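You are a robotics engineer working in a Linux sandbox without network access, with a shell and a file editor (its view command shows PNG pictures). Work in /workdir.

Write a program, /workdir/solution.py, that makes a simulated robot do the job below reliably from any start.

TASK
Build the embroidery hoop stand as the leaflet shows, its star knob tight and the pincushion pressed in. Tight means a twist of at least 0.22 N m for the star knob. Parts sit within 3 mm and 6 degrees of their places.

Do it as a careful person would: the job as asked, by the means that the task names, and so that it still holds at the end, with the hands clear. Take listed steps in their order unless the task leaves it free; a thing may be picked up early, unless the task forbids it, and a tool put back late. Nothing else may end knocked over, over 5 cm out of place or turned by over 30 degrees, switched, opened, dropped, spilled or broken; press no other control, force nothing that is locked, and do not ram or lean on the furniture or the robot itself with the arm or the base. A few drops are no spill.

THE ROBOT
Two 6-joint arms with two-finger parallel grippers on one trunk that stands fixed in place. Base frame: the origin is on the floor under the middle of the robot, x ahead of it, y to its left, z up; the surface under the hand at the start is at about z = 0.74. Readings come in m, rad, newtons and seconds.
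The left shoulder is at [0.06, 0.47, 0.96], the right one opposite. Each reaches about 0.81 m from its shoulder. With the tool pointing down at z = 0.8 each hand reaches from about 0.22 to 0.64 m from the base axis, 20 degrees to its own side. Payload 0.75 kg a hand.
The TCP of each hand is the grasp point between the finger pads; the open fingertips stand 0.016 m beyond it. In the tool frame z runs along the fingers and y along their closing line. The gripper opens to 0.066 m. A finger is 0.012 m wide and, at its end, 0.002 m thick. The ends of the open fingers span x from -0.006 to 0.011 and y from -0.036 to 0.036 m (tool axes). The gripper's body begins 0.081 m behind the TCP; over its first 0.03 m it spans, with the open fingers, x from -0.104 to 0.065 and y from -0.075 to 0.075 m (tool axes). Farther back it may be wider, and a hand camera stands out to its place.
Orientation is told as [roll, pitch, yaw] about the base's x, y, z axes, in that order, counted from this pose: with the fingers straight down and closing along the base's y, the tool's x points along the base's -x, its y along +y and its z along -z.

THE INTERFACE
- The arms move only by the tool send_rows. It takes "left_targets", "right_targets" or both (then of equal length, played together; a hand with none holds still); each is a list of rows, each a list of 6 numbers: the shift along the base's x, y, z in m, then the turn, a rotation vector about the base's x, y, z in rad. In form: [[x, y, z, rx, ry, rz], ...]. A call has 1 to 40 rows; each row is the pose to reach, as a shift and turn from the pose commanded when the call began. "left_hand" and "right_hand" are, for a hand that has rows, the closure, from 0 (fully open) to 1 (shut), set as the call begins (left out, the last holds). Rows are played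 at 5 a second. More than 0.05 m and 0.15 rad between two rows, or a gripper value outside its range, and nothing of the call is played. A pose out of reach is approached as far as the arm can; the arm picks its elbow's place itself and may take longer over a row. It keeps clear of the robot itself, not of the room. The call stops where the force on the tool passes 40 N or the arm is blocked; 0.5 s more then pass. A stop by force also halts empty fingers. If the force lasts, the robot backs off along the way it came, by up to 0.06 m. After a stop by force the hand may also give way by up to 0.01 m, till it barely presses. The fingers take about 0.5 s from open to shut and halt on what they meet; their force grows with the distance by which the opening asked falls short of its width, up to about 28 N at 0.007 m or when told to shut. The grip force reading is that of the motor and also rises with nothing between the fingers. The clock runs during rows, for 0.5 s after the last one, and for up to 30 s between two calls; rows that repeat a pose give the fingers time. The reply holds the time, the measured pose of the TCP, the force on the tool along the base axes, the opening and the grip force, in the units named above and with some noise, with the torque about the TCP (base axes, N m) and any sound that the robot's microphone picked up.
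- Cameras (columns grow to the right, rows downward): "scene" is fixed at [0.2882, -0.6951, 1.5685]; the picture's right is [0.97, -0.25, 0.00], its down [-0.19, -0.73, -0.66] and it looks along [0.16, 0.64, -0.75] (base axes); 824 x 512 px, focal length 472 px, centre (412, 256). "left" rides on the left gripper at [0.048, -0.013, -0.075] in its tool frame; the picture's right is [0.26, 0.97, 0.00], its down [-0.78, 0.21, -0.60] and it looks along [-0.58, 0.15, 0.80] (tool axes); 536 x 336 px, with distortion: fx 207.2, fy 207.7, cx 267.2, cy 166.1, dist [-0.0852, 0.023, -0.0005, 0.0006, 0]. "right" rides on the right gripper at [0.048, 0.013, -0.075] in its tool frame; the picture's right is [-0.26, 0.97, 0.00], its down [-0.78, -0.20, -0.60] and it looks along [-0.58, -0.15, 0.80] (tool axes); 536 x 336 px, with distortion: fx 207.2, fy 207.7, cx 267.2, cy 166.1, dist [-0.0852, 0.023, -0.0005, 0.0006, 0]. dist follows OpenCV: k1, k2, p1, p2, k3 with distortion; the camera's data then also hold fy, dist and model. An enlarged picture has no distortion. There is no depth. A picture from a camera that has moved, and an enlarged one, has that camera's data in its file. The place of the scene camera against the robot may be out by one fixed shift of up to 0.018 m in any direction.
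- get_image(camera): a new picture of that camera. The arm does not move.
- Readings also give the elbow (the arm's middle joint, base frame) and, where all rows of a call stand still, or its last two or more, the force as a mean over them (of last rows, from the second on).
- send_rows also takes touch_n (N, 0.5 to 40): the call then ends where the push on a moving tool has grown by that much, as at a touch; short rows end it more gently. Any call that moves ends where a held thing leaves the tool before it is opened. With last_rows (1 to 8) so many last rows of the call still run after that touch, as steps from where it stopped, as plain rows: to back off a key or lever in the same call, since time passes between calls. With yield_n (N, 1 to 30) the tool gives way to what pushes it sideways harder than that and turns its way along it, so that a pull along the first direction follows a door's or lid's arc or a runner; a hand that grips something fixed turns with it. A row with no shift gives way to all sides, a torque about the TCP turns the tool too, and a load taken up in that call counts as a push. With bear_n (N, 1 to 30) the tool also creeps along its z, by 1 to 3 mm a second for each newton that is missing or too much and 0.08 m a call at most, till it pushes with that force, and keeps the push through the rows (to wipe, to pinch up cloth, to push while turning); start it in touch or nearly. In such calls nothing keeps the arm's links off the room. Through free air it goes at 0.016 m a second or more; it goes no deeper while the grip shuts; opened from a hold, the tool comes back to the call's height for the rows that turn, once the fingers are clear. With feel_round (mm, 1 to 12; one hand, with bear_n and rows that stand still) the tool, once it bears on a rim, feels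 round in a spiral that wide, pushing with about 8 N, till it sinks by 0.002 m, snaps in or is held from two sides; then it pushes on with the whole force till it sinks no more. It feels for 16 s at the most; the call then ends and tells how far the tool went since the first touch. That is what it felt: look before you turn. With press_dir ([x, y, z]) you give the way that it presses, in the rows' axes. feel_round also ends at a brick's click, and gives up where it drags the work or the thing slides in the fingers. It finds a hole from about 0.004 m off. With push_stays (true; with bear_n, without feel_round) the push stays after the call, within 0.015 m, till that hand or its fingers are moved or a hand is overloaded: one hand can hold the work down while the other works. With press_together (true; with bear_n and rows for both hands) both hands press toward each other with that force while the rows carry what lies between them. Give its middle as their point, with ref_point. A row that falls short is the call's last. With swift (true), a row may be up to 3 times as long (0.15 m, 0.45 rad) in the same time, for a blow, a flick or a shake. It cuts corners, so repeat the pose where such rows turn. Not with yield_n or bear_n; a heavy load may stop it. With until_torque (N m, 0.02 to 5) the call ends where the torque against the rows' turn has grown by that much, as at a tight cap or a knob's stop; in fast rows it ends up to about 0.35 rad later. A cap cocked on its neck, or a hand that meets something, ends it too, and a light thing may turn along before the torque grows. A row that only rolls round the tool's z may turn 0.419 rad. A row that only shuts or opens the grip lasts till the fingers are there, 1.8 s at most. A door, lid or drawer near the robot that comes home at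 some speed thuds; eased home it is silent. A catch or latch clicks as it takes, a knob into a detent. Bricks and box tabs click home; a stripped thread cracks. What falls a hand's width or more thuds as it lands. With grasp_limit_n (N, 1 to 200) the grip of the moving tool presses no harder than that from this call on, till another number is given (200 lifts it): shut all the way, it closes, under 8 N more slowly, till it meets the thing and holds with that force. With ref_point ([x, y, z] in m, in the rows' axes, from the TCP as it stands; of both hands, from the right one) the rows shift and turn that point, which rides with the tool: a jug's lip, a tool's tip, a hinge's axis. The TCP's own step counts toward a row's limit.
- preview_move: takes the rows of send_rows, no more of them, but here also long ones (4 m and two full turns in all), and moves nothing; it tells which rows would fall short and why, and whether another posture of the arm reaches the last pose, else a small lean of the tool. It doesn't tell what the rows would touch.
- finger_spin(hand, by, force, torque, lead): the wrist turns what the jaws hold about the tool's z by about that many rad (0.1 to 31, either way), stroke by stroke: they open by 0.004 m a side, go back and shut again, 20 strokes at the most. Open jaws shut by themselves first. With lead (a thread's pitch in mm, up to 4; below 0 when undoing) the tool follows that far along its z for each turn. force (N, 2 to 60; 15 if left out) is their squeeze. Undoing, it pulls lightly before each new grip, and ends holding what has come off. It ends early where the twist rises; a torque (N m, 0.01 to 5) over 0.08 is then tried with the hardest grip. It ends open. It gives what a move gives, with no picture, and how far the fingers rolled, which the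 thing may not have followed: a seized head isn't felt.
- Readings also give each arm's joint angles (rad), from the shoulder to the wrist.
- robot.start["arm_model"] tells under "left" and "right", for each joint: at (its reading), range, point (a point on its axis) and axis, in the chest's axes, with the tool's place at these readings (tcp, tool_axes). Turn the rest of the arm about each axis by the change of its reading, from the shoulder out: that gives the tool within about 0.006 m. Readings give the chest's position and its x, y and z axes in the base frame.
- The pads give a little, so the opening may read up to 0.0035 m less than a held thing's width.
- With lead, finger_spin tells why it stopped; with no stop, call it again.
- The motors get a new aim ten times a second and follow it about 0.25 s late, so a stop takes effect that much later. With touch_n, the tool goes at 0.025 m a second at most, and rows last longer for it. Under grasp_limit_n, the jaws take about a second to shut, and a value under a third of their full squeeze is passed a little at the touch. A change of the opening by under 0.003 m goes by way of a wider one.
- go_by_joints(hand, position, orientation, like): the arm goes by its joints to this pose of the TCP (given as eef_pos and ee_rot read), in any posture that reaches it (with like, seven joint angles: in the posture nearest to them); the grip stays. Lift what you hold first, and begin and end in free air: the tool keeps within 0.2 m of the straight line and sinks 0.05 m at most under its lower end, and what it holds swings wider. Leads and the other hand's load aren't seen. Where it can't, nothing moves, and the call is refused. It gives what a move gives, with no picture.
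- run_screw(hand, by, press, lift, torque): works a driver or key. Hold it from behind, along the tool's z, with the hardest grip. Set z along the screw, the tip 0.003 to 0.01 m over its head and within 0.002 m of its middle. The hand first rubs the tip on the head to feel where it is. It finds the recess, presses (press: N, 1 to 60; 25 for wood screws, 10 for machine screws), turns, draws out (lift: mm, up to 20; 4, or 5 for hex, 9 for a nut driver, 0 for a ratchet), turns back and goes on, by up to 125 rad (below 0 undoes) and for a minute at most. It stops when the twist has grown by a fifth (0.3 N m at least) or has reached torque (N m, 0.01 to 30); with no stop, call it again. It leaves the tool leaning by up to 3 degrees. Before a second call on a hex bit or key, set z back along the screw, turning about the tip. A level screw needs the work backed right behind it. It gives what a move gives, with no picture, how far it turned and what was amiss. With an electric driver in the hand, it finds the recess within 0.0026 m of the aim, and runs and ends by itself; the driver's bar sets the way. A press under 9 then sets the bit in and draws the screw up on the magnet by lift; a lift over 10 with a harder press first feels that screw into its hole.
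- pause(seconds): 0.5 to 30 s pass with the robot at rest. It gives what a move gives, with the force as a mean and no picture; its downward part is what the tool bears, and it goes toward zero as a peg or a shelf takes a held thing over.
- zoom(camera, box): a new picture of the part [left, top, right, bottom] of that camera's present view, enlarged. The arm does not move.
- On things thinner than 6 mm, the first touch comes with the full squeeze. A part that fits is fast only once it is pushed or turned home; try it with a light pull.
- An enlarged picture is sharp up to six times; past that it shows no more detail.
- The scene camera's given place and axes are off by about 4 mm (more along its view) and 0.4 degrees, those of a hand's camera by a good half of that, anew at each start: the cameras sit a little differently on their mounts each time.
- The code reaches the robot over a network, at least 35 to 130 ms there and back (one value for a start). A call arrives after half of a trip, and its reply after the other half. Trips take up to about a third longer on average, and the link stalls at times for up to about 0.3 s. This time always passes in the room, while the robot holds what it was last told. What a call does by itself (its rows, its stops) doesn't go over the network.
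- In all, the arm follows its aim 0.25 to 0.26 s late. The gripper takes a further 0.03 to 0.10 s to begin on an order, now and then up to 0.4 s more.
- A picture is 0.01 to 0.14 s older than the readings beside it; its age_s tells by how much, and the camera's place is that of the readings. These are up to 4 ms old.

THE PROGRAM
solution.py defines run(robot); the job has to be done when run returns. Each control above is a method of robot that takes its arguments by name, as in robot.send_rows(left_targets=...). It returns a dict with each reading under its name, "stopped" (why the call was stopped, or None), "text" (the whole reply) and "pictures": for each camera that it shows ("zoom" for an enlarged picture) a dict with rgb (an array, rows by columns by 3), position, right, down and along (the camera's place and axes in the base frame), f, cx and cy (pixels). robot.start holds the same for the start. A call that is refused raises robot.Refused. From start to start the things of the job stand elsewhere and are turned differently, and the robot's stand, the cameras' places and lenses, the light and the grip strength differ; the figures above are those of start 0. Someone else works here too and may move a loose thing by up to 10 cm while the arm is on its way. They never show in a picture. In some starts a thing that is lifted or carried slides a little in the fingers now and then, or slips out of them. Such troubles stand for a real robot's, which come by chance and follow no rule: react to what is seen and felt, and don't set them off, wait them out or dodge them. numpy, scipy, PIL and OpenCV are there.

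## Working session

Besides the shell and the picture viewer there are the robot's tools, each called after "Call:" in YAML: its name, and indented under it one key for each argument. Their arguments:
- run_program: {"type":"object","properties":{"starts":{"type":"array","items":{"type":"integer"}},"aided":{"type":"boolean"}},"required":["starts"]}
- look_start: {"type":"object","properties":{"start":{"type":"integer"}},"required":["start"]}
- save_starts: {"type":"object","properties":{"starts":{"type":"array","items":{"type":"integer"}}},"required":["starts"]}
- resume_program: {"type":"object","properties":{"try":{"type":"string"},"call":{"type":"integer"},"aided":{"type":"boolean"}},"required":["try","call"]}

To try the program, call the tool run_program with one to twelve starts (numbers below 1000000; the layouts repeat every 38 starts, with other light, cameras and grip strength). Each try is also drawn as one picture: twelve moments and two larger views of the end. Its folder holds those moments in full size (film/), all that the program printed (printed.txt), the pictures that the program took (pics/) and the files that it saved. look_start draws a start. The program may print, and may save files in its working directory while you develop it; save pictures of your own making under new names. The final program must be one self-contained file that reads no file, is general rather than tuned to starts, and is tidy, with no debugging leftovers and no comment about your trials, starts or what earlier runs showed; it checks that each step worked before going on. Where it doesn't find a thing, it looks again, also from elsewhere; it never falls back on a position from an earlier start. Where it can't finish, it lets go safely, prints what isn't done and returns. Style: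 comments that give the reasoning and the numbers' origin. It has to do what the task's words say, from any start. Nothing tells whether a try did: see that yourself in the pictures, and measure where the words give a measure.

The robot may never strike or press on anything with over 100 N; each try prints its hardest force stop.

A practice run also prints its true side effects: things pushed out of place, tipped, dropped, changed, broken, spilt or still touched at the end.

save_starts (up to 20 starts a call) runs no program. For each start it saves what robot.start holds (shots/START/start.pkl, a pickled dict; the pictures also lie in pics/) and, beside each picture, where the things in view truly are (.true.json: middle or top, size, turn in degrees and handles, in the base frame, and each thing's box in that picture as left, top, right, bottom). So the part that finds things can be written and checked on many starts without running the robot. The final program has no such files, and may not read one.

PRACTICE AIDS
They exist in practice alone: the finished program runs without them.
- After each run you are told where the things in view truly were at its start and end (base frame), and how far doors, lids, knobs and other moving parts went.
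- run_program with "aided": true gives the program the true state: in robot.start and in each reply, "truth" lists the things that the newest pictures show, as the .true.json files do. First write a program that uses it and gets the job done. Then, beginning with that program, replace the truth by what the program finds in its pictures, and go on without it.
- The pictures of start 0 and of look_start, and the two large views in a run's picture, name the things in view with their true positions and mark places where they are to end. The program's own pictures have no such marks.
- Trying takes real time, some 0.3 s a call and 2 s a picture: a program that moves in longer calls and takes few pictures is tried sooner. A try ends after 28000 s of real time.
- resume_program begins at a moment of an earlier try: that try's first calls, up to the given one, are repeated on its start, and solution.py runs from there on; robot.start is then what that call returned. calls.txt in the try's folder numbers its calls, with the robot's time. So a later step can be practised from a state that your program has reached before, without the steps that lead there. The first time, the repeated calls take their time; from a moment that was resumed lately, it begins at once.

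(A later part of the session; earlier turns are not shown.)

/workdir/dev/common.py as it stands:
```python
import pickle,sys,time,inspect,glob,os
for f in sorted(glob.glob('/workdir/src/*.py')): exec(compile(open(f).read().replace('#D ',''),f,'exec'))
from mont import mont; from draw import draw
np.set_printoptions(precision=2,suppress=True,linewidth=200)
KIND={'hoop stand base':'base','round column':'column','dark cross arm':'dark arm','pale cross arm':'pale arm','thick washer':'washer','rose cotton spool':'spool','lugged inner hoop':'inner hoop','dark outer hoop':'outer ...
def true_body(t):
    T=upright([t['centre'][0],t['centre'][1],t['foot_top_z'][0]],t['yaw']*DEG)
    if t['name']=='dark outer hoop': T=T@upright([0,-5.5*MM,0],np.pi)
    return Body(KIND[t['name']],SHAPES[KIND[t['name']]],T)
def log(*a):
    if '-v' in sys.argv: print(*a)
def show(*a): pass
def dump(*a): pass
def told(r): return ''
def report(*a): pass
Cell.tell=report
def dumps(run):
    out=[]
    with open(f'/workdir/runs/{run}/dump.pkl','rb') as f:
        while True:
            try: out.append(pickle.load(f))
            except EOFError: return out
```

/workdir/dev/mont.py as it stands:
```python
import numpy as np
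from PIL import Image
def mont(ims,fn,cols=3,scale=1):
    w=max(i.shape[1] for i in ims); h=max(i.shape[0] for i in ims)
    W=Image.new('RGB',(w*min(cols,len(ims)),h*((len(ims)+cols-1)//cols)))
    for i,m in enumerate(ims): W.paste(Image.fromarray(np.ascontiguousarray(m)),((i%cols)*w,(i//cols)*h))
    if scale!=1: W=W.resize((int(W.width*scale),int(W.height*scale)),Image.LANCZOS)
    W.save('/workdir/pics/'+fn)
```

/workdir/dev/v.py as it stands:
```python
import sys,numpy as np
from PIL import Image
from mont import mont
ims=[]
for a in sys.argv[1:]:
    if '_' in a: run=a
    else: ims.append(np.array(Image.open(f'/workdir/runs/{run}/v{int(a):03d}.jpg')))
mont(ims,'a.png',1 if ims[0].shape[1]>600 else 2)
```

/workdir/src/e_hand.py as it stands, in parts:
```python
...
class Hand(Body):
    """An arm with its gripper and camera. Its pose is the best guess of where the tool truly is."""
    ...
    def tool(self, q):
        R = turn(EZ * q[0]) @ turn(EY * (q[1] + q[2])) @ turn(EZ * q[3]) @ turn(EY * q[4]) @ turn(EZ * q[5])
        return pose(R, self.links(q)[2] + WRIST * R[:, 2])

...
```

View /workdir/pics/a.png

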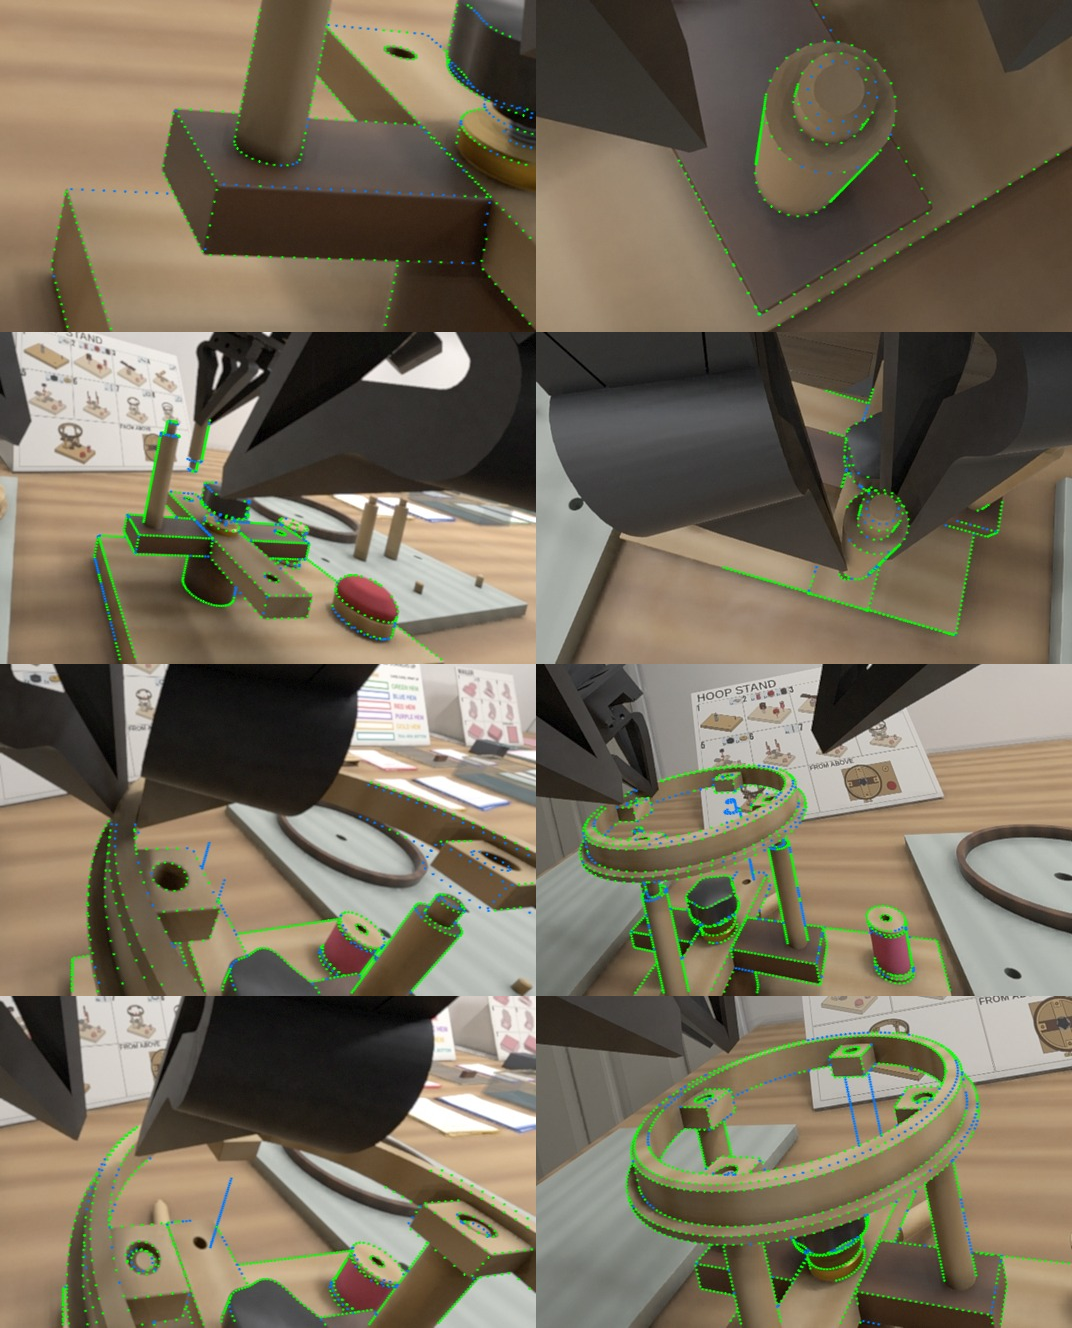

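```bash
cd /workdir && python dev/v.py 020_start2 61 63 68; cd dev; python - <<'E'
from top import *
import common
D=[d for d in common.dumps('020_start2') if d[0]=='sent']
calls=[l.split() for l in open('/workdir/runs/020_start2/calls.txt')]
S=[c for c in calls if c[-1]=='send_rows']
print(len(D),len(S))
import pickle
class R: start=pickle.load(open('/workdir/shots/2/start.pkl','rb'))
H={n:Hand(R,n) for n in('left','right')}
for c,d in zip(S,D):
    if 508<=int(c[0])<=526: print(c[:2],d[1],(H[d[1]].tool(d[3])[:3,3]*1000).round(),d[3],d[5],d[8])
E
```

```text
446 446
['508', '1015.4'] right [496. -70. 868.] [ 0.79  0.93  0.93 -0.16  0.99 -2.69] [-3.4, -3.4, 0.6] {}
['511', '1018.3'] right [497. -70. 861.] [ 0.78  0.94  0.94 -0.16  0.96 -2.69] [3.2, 3.4, 0.6] {}
['512', '1019.8'] right [496. -71. 861.] [ 0.78  0.94  0.94 -0.16  0.97 -2.69] [-0.7, -2.5, -0.7] {'right_hand': 0.5954545454545455}
['513', '1022.8'] right [496. -71. 923.] [ 0.78  0.88  0.84 -0.14  1.13 -2.71] [3.2, 3.4, -0.6] {}
['516', '1029.5'] right [ 510. -216.  932.] [ 0.54  0.71  1.06 -0.07  1.25 -0.14] [7.0, 4.8, -2.3] {'right_hand': 0.0}
['517', '1034.8'] right [ 484. -321.  878.] [ 0.35  0.63  1.38 -0.02  1.14  1.99] [-1.5, -1.1, -1.8] {'right_hand': 0.0}
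['519', '1037.1'] right [ 486. -322.  864.] [ 0.34  0.66  1.39 -0.02  1.1   1.98] [-4.6, -1.2, -1.3] {'right_hand': 0.4545454545454546}
['520', '1039.9'] right [ 486. -322.  809.] [ 0.34  0.75  1.43 -0.02  0.97  1.99] [-2.2, -0.1, -1.6] {}
['521', '1042.2'] right [ 486. -321.  805.] [ 0.34  0.76  1.43 -0.01  0.96  1.98] [-3.5, -0.7, -0.8] {}
['522', '1043.4'] right [ 487. -321.  805.] [ 0.34  0.77  1.43 -0.02  0.96  1.98] [3.0, 0.4, 0.1] {'right_hand': 1.0}
['523', '1045.9'] right [ 486. -321.  829.] [ 0.34  0.72  1.42 -0.01  1.02  1.98] [-3.2, -0.1, -2.9] {}
['524', '1050.4'] right [381. -54. 902.] [ 0.92  0.87  0.89 -0.02  1.4   2.64] [1.8, 3.4, -0.3] {}
```

View /workdir/pics/a.png

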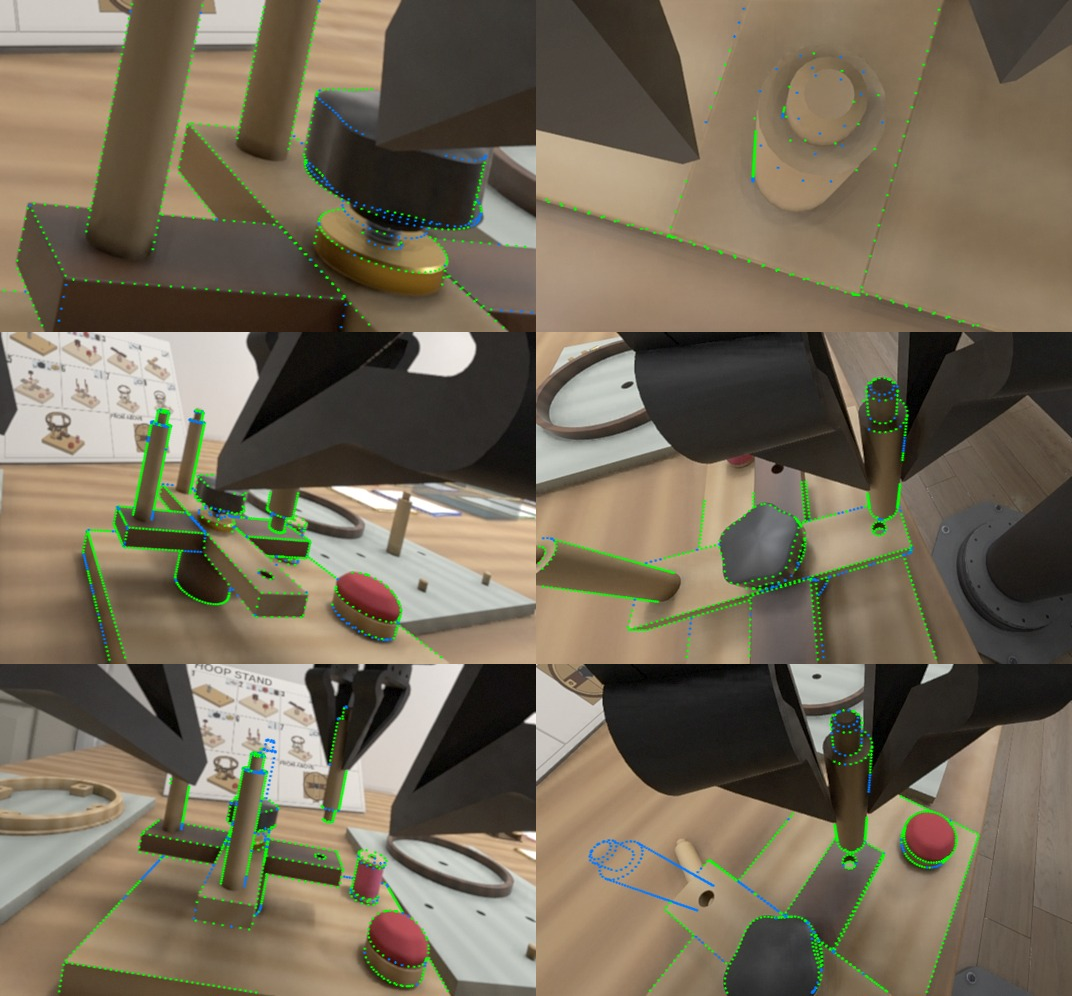

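```bash
cd /workdir && ls runs/020_start2/film | head -20 | tr '\n' ' '; ls runs/020_start2/pics | tail -3; cd dev; python - <<'E'
from top import *
import common
D=[d for d in common.dumps('020_start2') if d[0]=='sent']
calls=[l.split() for l in open('/workdir/runs/020_start2/calls.txt')]
S=[c for c in calls if c[-1]=='send_rows']
import pickle
class R: start=pickle.load(open('/workdir/shots/2/start.pkl','rb'))
H={n:Hand(R,n) for n in('left','right')}
for c,d in zip(S,D):
    if 524<=int(c[0])<=549: print(c[:2],d[1],(H[d[1]].tool(d[3])[:3,3]*1000).round(),d[3],d[5],d[8])
E
cd ..; python dev/v.py 020_start2 64 65 66; grep -c HEARD runs/020_start*/log.txt | tr '\n' ' '
```

```text
00_0s.png 01_34s.png 02_104s.png 03_164s.png 04_211s.png 05_302s.png 06_377s.png 07_527s.png 08_653s.png 09_807s.png 10_1117s.png 11_1232s.png 654_zoom.png
655_zoom.json
655_zoom.png
['524', '1050.4'] right [381. -54. 902.] [ 0.92  0.87  0.89 -0.02  1.4   2.64] [1.8, 3.4, -0.3] {}
['527', '1053.8'] right [384. -56. 878.] [ 0.91  0.88  0.95 -0.01  1.31  2.64] [5.5, 8.1, 0.4] {}
['530', '1057.6'] right [384. -57. 869.] [ 0.91  0.9   0.95 -0.02  1.3   2.64] [1.5, 2.8, 0.6] {}
['533', '1061.0'] right [384. -57. 861.] [ 0.91  0.9   0.97 -0.02  1.28  2.64] [2.7, 5.2, -0.3] {}
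['534', '1062.2'] right [383. -58. 861.] [ 0.91  0.9   0.97 -0.02  1.29  2.64] [-2.8, -3.1, -0.1] {'right_hand': 0.593939393939394}
['535', '1065.2'] right [384. -58. 920.] [ 0.91  0.85  0.86 -0.02  1.45  2.64] [6.3, 8.8, 0.4] {}
['538', '1070.2'] right [ 485. -382.  879.] [ 0.21  0.58  1.46 -0.02  1.1   1.75] [6.5, 0.3, 0.3] {'right_hand': 0.0}
['540', '1072.4'] right [ 487. -381.  863.] [ 0.21  0.62  1.47 -0.02  1.07  1.74] [1.5, -0.3, -1.3] {'right_hand': 0.4545454545454546}
['541', '1075.2'] right [ 485. -381.  809.] [ 0.21  0.71  1.52 -0.02  0.93  1.74] [-6.0, -0.9, -0.9] {}
['542', '1077.5'] right [ 488. -381.  804.] [ 0.21  0.72  1.52 -0.02  0.91  1.74] [2.7, 1.2, -1.5] {}
['543', '1078.7'] right [ 488. -381.  804.] [ 0.21  0.72  1.52 -0.02  0.91  1.74] [1.4, 0.6, 1.1] {'right_hand': 1.0}
['544', '1081.3'] right [ 489. -381.  829.] [ 0.21  0.67  1.5  -0.02  0.97  1.74] [1.3, -0.2, -1.2] {}
['545', '1085.5'] right [ 440. -121.  902.] [ 0.75  0.83  0.96 -0.02  1.36  1.64] [0.0, 0.0, -0.2] {}
['546', '1088.9'] left [295. -68. 907.] [-1.4   0.85  1.19  1.08  0.93 -1.68] [-0.9, 2.1, -0.9] {'left_hand': 0.0}
['549', '1092.5'] right [ 441. -122.  877.] [ 0.74  0.85  1.02 -0.01  1.28  1.63] [-0.1, -0.2, -1.2] {}
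runs/020_start0/log.txt:0 runs/020_start1/log.txt:0 runs/020_start12/log.txt:0 runs/020_start18/log.txt:0 runs/020_start19/log.txt:0 runs/020_start2/log.txt:0 runs/020_start4/log.txt:0 runs/020_start5/log.txt:0 runs/020_start6/log.txt:0 runs/020_start9/log.txt:0 
```

View /workdir/pics/a.png

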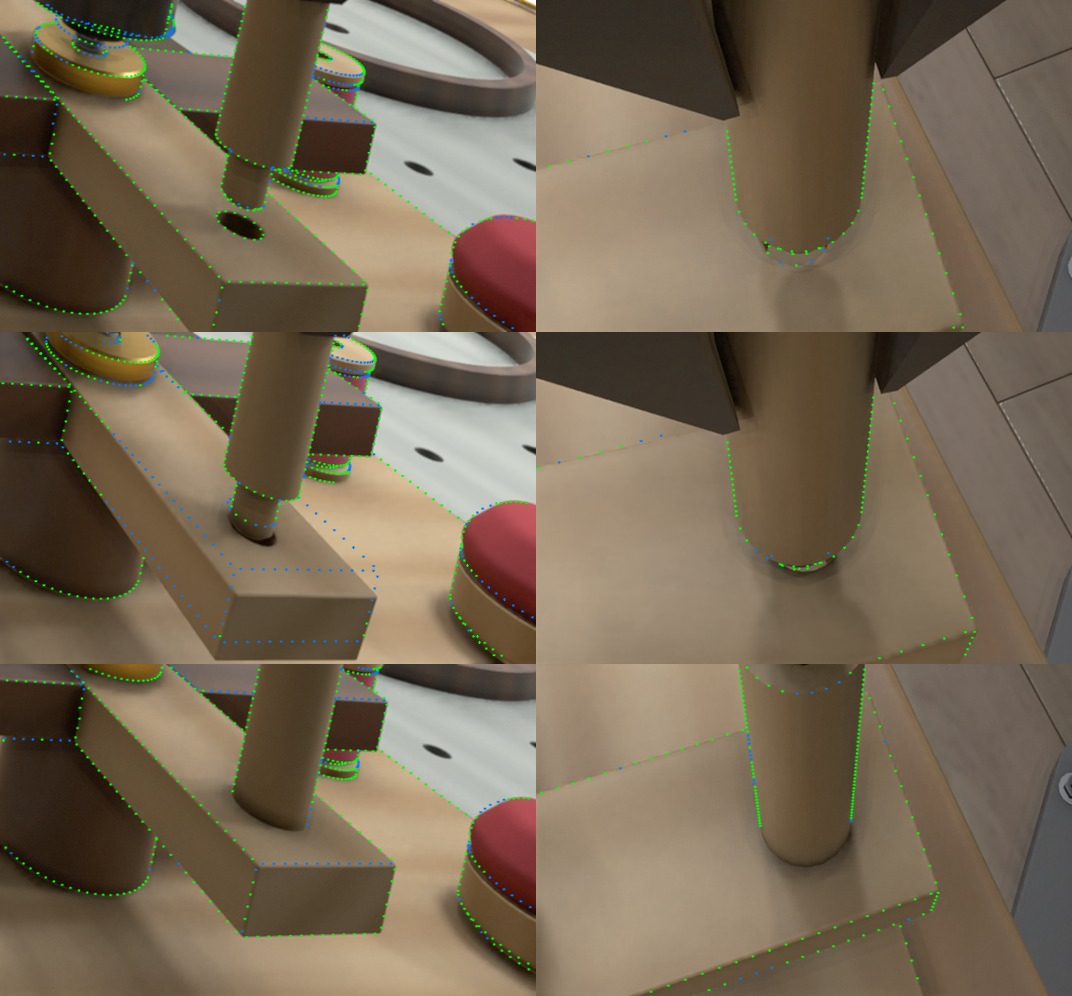

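```bash
cd /workdir/dev && cat > sag.py <<'E'
from top import *
import common
def feats(q):
    _,lean,bend,roll,pitch,spin=q.T; out,up=np.sin(lean+bend),np.cos(lean+bend)
    tool_out=out*np.cos(pitch)+up*np.sin(pitch)*np.cos(roll)
    one=1+0*out
    return [np.c_[one],np.c_[one,np.sin(lean),out,tool_out],np.c_[one,out,tool_out],np.c_[one,out*np.sin(roll)*np.sin(pitch)],np.c_[one,up*np.sin(pitch)+out*np.cos(roll)*np.cos(pitch)],np.c_[one]]
allq=[];allr=[]
for run in ['020_start%d'%s for s in (0,1,2,4,6,18,19)]:
    D=[d for d in common.dumps(run) if d[0]=='sent' and not d[7] and 'until_torque' not in d[8] and abs(d[5][2])<5]
    for h in('left','right'):
        q=np.array([d[3] for d in D if d[1]==h]); c=np.array([d[2] for d in D if d[1]==h]); r=(q-c)*1e3
        ok=(np.abs(r).max(1)<80); q,r=q[ok],r[ok]; allq.append(q); allr.append(r)
Q,R=np.vstack(allq),np.vstack(allr); F=feats(Q); W=[np.linalg.lstsq(F[j],R[:,j],rcond=None)[0] for j in range(6)]
old=R-np.c_[0*Q[:,0],6.5+20*np.sin(Q[:,1]),10+0*Q[:,0],0*Q[:,:3]]
for j in range(6): print(j+1,W[j],'sd %.1f old mean %.1f sd %.1f'%((R[:,j]-F[j]@W[j]).std(),old[:,j].mean(),old[:,j].std()))
for q,r in zip(allq,allr):
    f=feats(q); print(len(q),np.array([np.mean(r[:,j]-f[j]@W[j]) for j in range(6)]),np.array([np.std(r[:,j]-f[j]@W[j]) for j in range(6)]),np.linalg.lstsq(f[4],r[:,4],rcond=None)[0])
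D=[d for d in common.dumps('020_start6') if d[0]=='sent']
for d in D[-44:-12]:
    if d[1]=='right': print(d[3],((d[3]-d[2])*1e3-[0,6.5+20*np.sin(d[3][1]),10,0,0,0]).round())
E
python sag.py
```

```text
1 [0.09] sd 3.1 old mean 0.1 sd 3.1
2 [ 3.2  17.56  4.67 -0.65] sd 4.8 old mean -0.8 sd 4.9
3 [6.09 3.7  2.8 ] sd 5.5 old mean -0.2 sd 5.5
4 [ -0.29 -10.1 ] sd 4.3 old mean -0.1 sd 4.9
5 [0.01 6.18] sd 4.5 old mean 0.4 sd 4.7
6 [0.32] sd 5.3 old mean 0.3 sd 5.3
163 [ 0.27  0.66 -0.1   0.32 -0.35  0.99] [2.39 3.98 3.94 2.02 3.54 3.32] [-0.24  3.6 ]
160 [-0.7   1.17 -3.62  0.25  1.37 -1.04] [2.4  5.29 6.66 5.93 6.65 6.14] [ 0.61 16.33]
65 [-0.24  0.98 -1.21  0.56 -0.08  0.39] [2.43 3.27 3.21 2.46 3.21 3.75] [0.37 1.59]
113 [-0.01  0.57 -0.69  0.52  0.43 -0.8 ] [3.12 4.67 3.65 3.5  2.85 4.58] [0.48 5.73]
136 [-0.37  0.07  0.47  0.89 -0.07 -1.64] [2.11 3.96 4.13 3.52 4.17 4.88] [0.4  2.06]
187 [-0.39  0.77 -0.02 -0.07 -0.08 -0.51] [2.58 3.69 3.45 2.09 3.4  3.1 ] [-0.07  6.66]
75 [ 1.21 -4.17  7.5  -2.39 -4.69  1.62] [3.35 5.96 8.67 7.09 6.83 7.13] [-4.67  1.18]
234 [-0.22 -0.16  0.66 -0.03  0.2  -0.48] [2.63 3.89 4.12 2.38 3.62 3.29] [0.28 3.08]
158 [-0.24  0.23 -0.66  0.47  0.36  0.68] [3.1  3.29 4.3  1.91 3.68 4.  ] [ 0.16 11.05]
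166 [-0.17 -1.69  1.32 -2.15 -1.17  2.33] [2.87 6.25 6.39 9.18 5.74 9.97] [-1.04  1.68]
88 [-0.9  -0.17  0.27 -0.16  0.67  0.34] [3.79 3.57 5.13 2.81 3.82 4.07] [1.25 1.69]
179 [ 0.63  0.58 -1.5   0.76  1.24 -1.18] [2.93 4.95 5.67 3.12 4.07 4.79] [1.63 2.99]
132 [ 0.71  0.15  0.08  0.04  0.15 -0.19] [5.33 5.76 5.9  3.85 4.13 5.55] [-0.12  9.17]
188 [ 0.57 -0.48  0.5   0.25 -0.2   0.47] [3.08 5.25 5.18 2.44 3.75 4.33] [0.04 3.95]
[0.79 1.12 0.74 0.66 0.57 2.23] [  0. -11.  12. -20.  -7.  20.]
[0.79 1.13 0.75 0.69 0.55 2.2 ] [  0. -15.  16. -16.  -7.  12.]
[0.79 1.13 0.75 0.68 0.55 2.21] [  1. -13.  10. -21.  -3.  22.]
[0.79 1.12 0.76 0.68 0.54 2.22] [  1. -15.  14. -16.  -3.  18.]
[0.79 1.13 0.76 0.67 0.54 2.23] [  2. -13.  13. -22.  -7.  23.]
[0.8  1.11 0.77 0.66 0.53 2.24] [  2.  -7.  12. -14.  -9.  14.]
[0.8  1.12 0.74 0.61 0.56 2.29] [ -1. -10.   9. -20.  -2.  22.]
[0.8  1.13 0.75 0.64 0.55 2.27] [  1. -14.  15.  -8. -11.   9.]
[0.8  1.13 0.74 0.62 0.55 2.29] [  2. -12.   7. -26.  -3.  28.]
[0.8  1.12 0.75 0.62 0.54 2.29] [  1. -16.  12. -18.  -4.  18.]
[0.8  1.13 0.76 0.62 0.54 2.28] [  2. -12.  13. -16.  -9.  12.]
[0.8  1.11 0.77 0.61 0.53 2.3 ] [  2.  -7.  10. -13.  -6.  13.]
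[0.8  1.12 0.73 0.56 0.56 2.35] [  1. -13.  12. -25.  -6.  25.]
[0.8  1.12 0.75 0.58 0.55 2.33] [  1. -17.  16. -11.  -8.  13.]
[0.8  1.13 0.75 0.58 0.54 2.33] [  3. -12.  15. -14. -12.  15.]
[0.81 1.13 0.77 0.58 0.51 2.33] [  4. -13.  15. -14. -14.  17.]
[0.81 1.12 0.78 0.58 0.5  2.32] [  3.  -8.  12. -12.  -9.  19.]
[0.81 1.12 0.79 0.57 0.49 2.33] [  0.   0.  11. -14. -10.  14.]
[0.81 1.04 0.74 0.43 0.61 2.49] [ -0.  -7.  12. -18.  -2.  21.]
[ 0.69  0.39  2.1  -1.6   0.63  2.26] [ -5.  -8.   3. -12.  -7.  19.]
[ 0.69  0.44  2.12 -1.68  0.63  2.36] [ -2.  -9.  10. -17. -11.  20.]
[ 0.69  0.59  2.12 -1.9   0.66  2.62] [ -2. -12.   9. -27.  -7.  22.]
[ 0.69  0.6   2.12 -1.91  0.66  2.65] [ -3. -11.  10. -24.  -9.  27.]
[ 0.69  0.6   2.11 -1.91  0.66  2.64] [ -2.  -8.   5. -17.  -8.  17.]
[ 0.69  0.61  2.12 -1.93  0.66  2.67] [ -2. -11.   2. -17.  -8.  20.]
[ 0.69  0.6   2.11 -1.91  0.66  2.65] [ -4.  -9.   3. -25.  -7.  24.]
[ 0.69  0.61  2.12 -1.91  0.66  2.65] [  0. -12.   5. -14.  -7.  20.]
[ 0.69  0.61  2.12 -1.91  0.66  2.65] [ -4.  -4.   8. -26. -10.  24.]
[ 0.69  0.61  2.11 -1.91  0.67  2.64] [ -4.  -3.   4. -17.  -4.  15.]
[ 0.69  0.61  2.11 -1.93  0.66  2.67] [ -1. -12.   2. -21.  -8.  26.]
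```

```bash
cd /workdir; wc -l src/*.py dev/*.py dev/*.sh
```

```text
    94 src/a_geom.py
   196 src/b_shape.py
   108 src/c_parts.py
   266 src/d_vision.py
   326 src/e_hand.py
   156 src/f_cell.py
   171 src/g_evidence.py
   283 src/h_find.py
   247 src/i_plan.py
   266 src/j_work.py
   234 src/k_job.py
    51 dev/cal1.py
    23 dev/cal2.py
    29 dev/cal3.py
     9 dev/cal4.py
    55 dev/cal5.py
    40 dev/cal6.py
    37 dev/cal7.py
    22 dev/common.py
    16 dev/det.py
    49 dev/devlib.py
    13 dev/draw.py
    56 dev/dry.py
    27 dev/e1.py
    15 dev/e10.py
    28 dev/e11.py
    19 dev/e2.py
    29 dev/e3.py
    19 dev/e4.py
    22 dev/e5.py
    28 dev/e6.py
    18 dev/e7.py
    21 dev/e8.py
    21 dev/e9.py
     8 dev/ed.py
    14 dev/fake.py
    10 dev/l.py
    70 dev/lib0.py
    31 dev/models.py
     8 dev/mont.py
    16 dev/plot.py
    21 dev/sag.py
    17 dev/t.py
    78 dev/t2.py
    30 dev/top.py
     8 dev/v.py
     5 dev/build.sh
     1 dev/dry.sh
  3311 total
```

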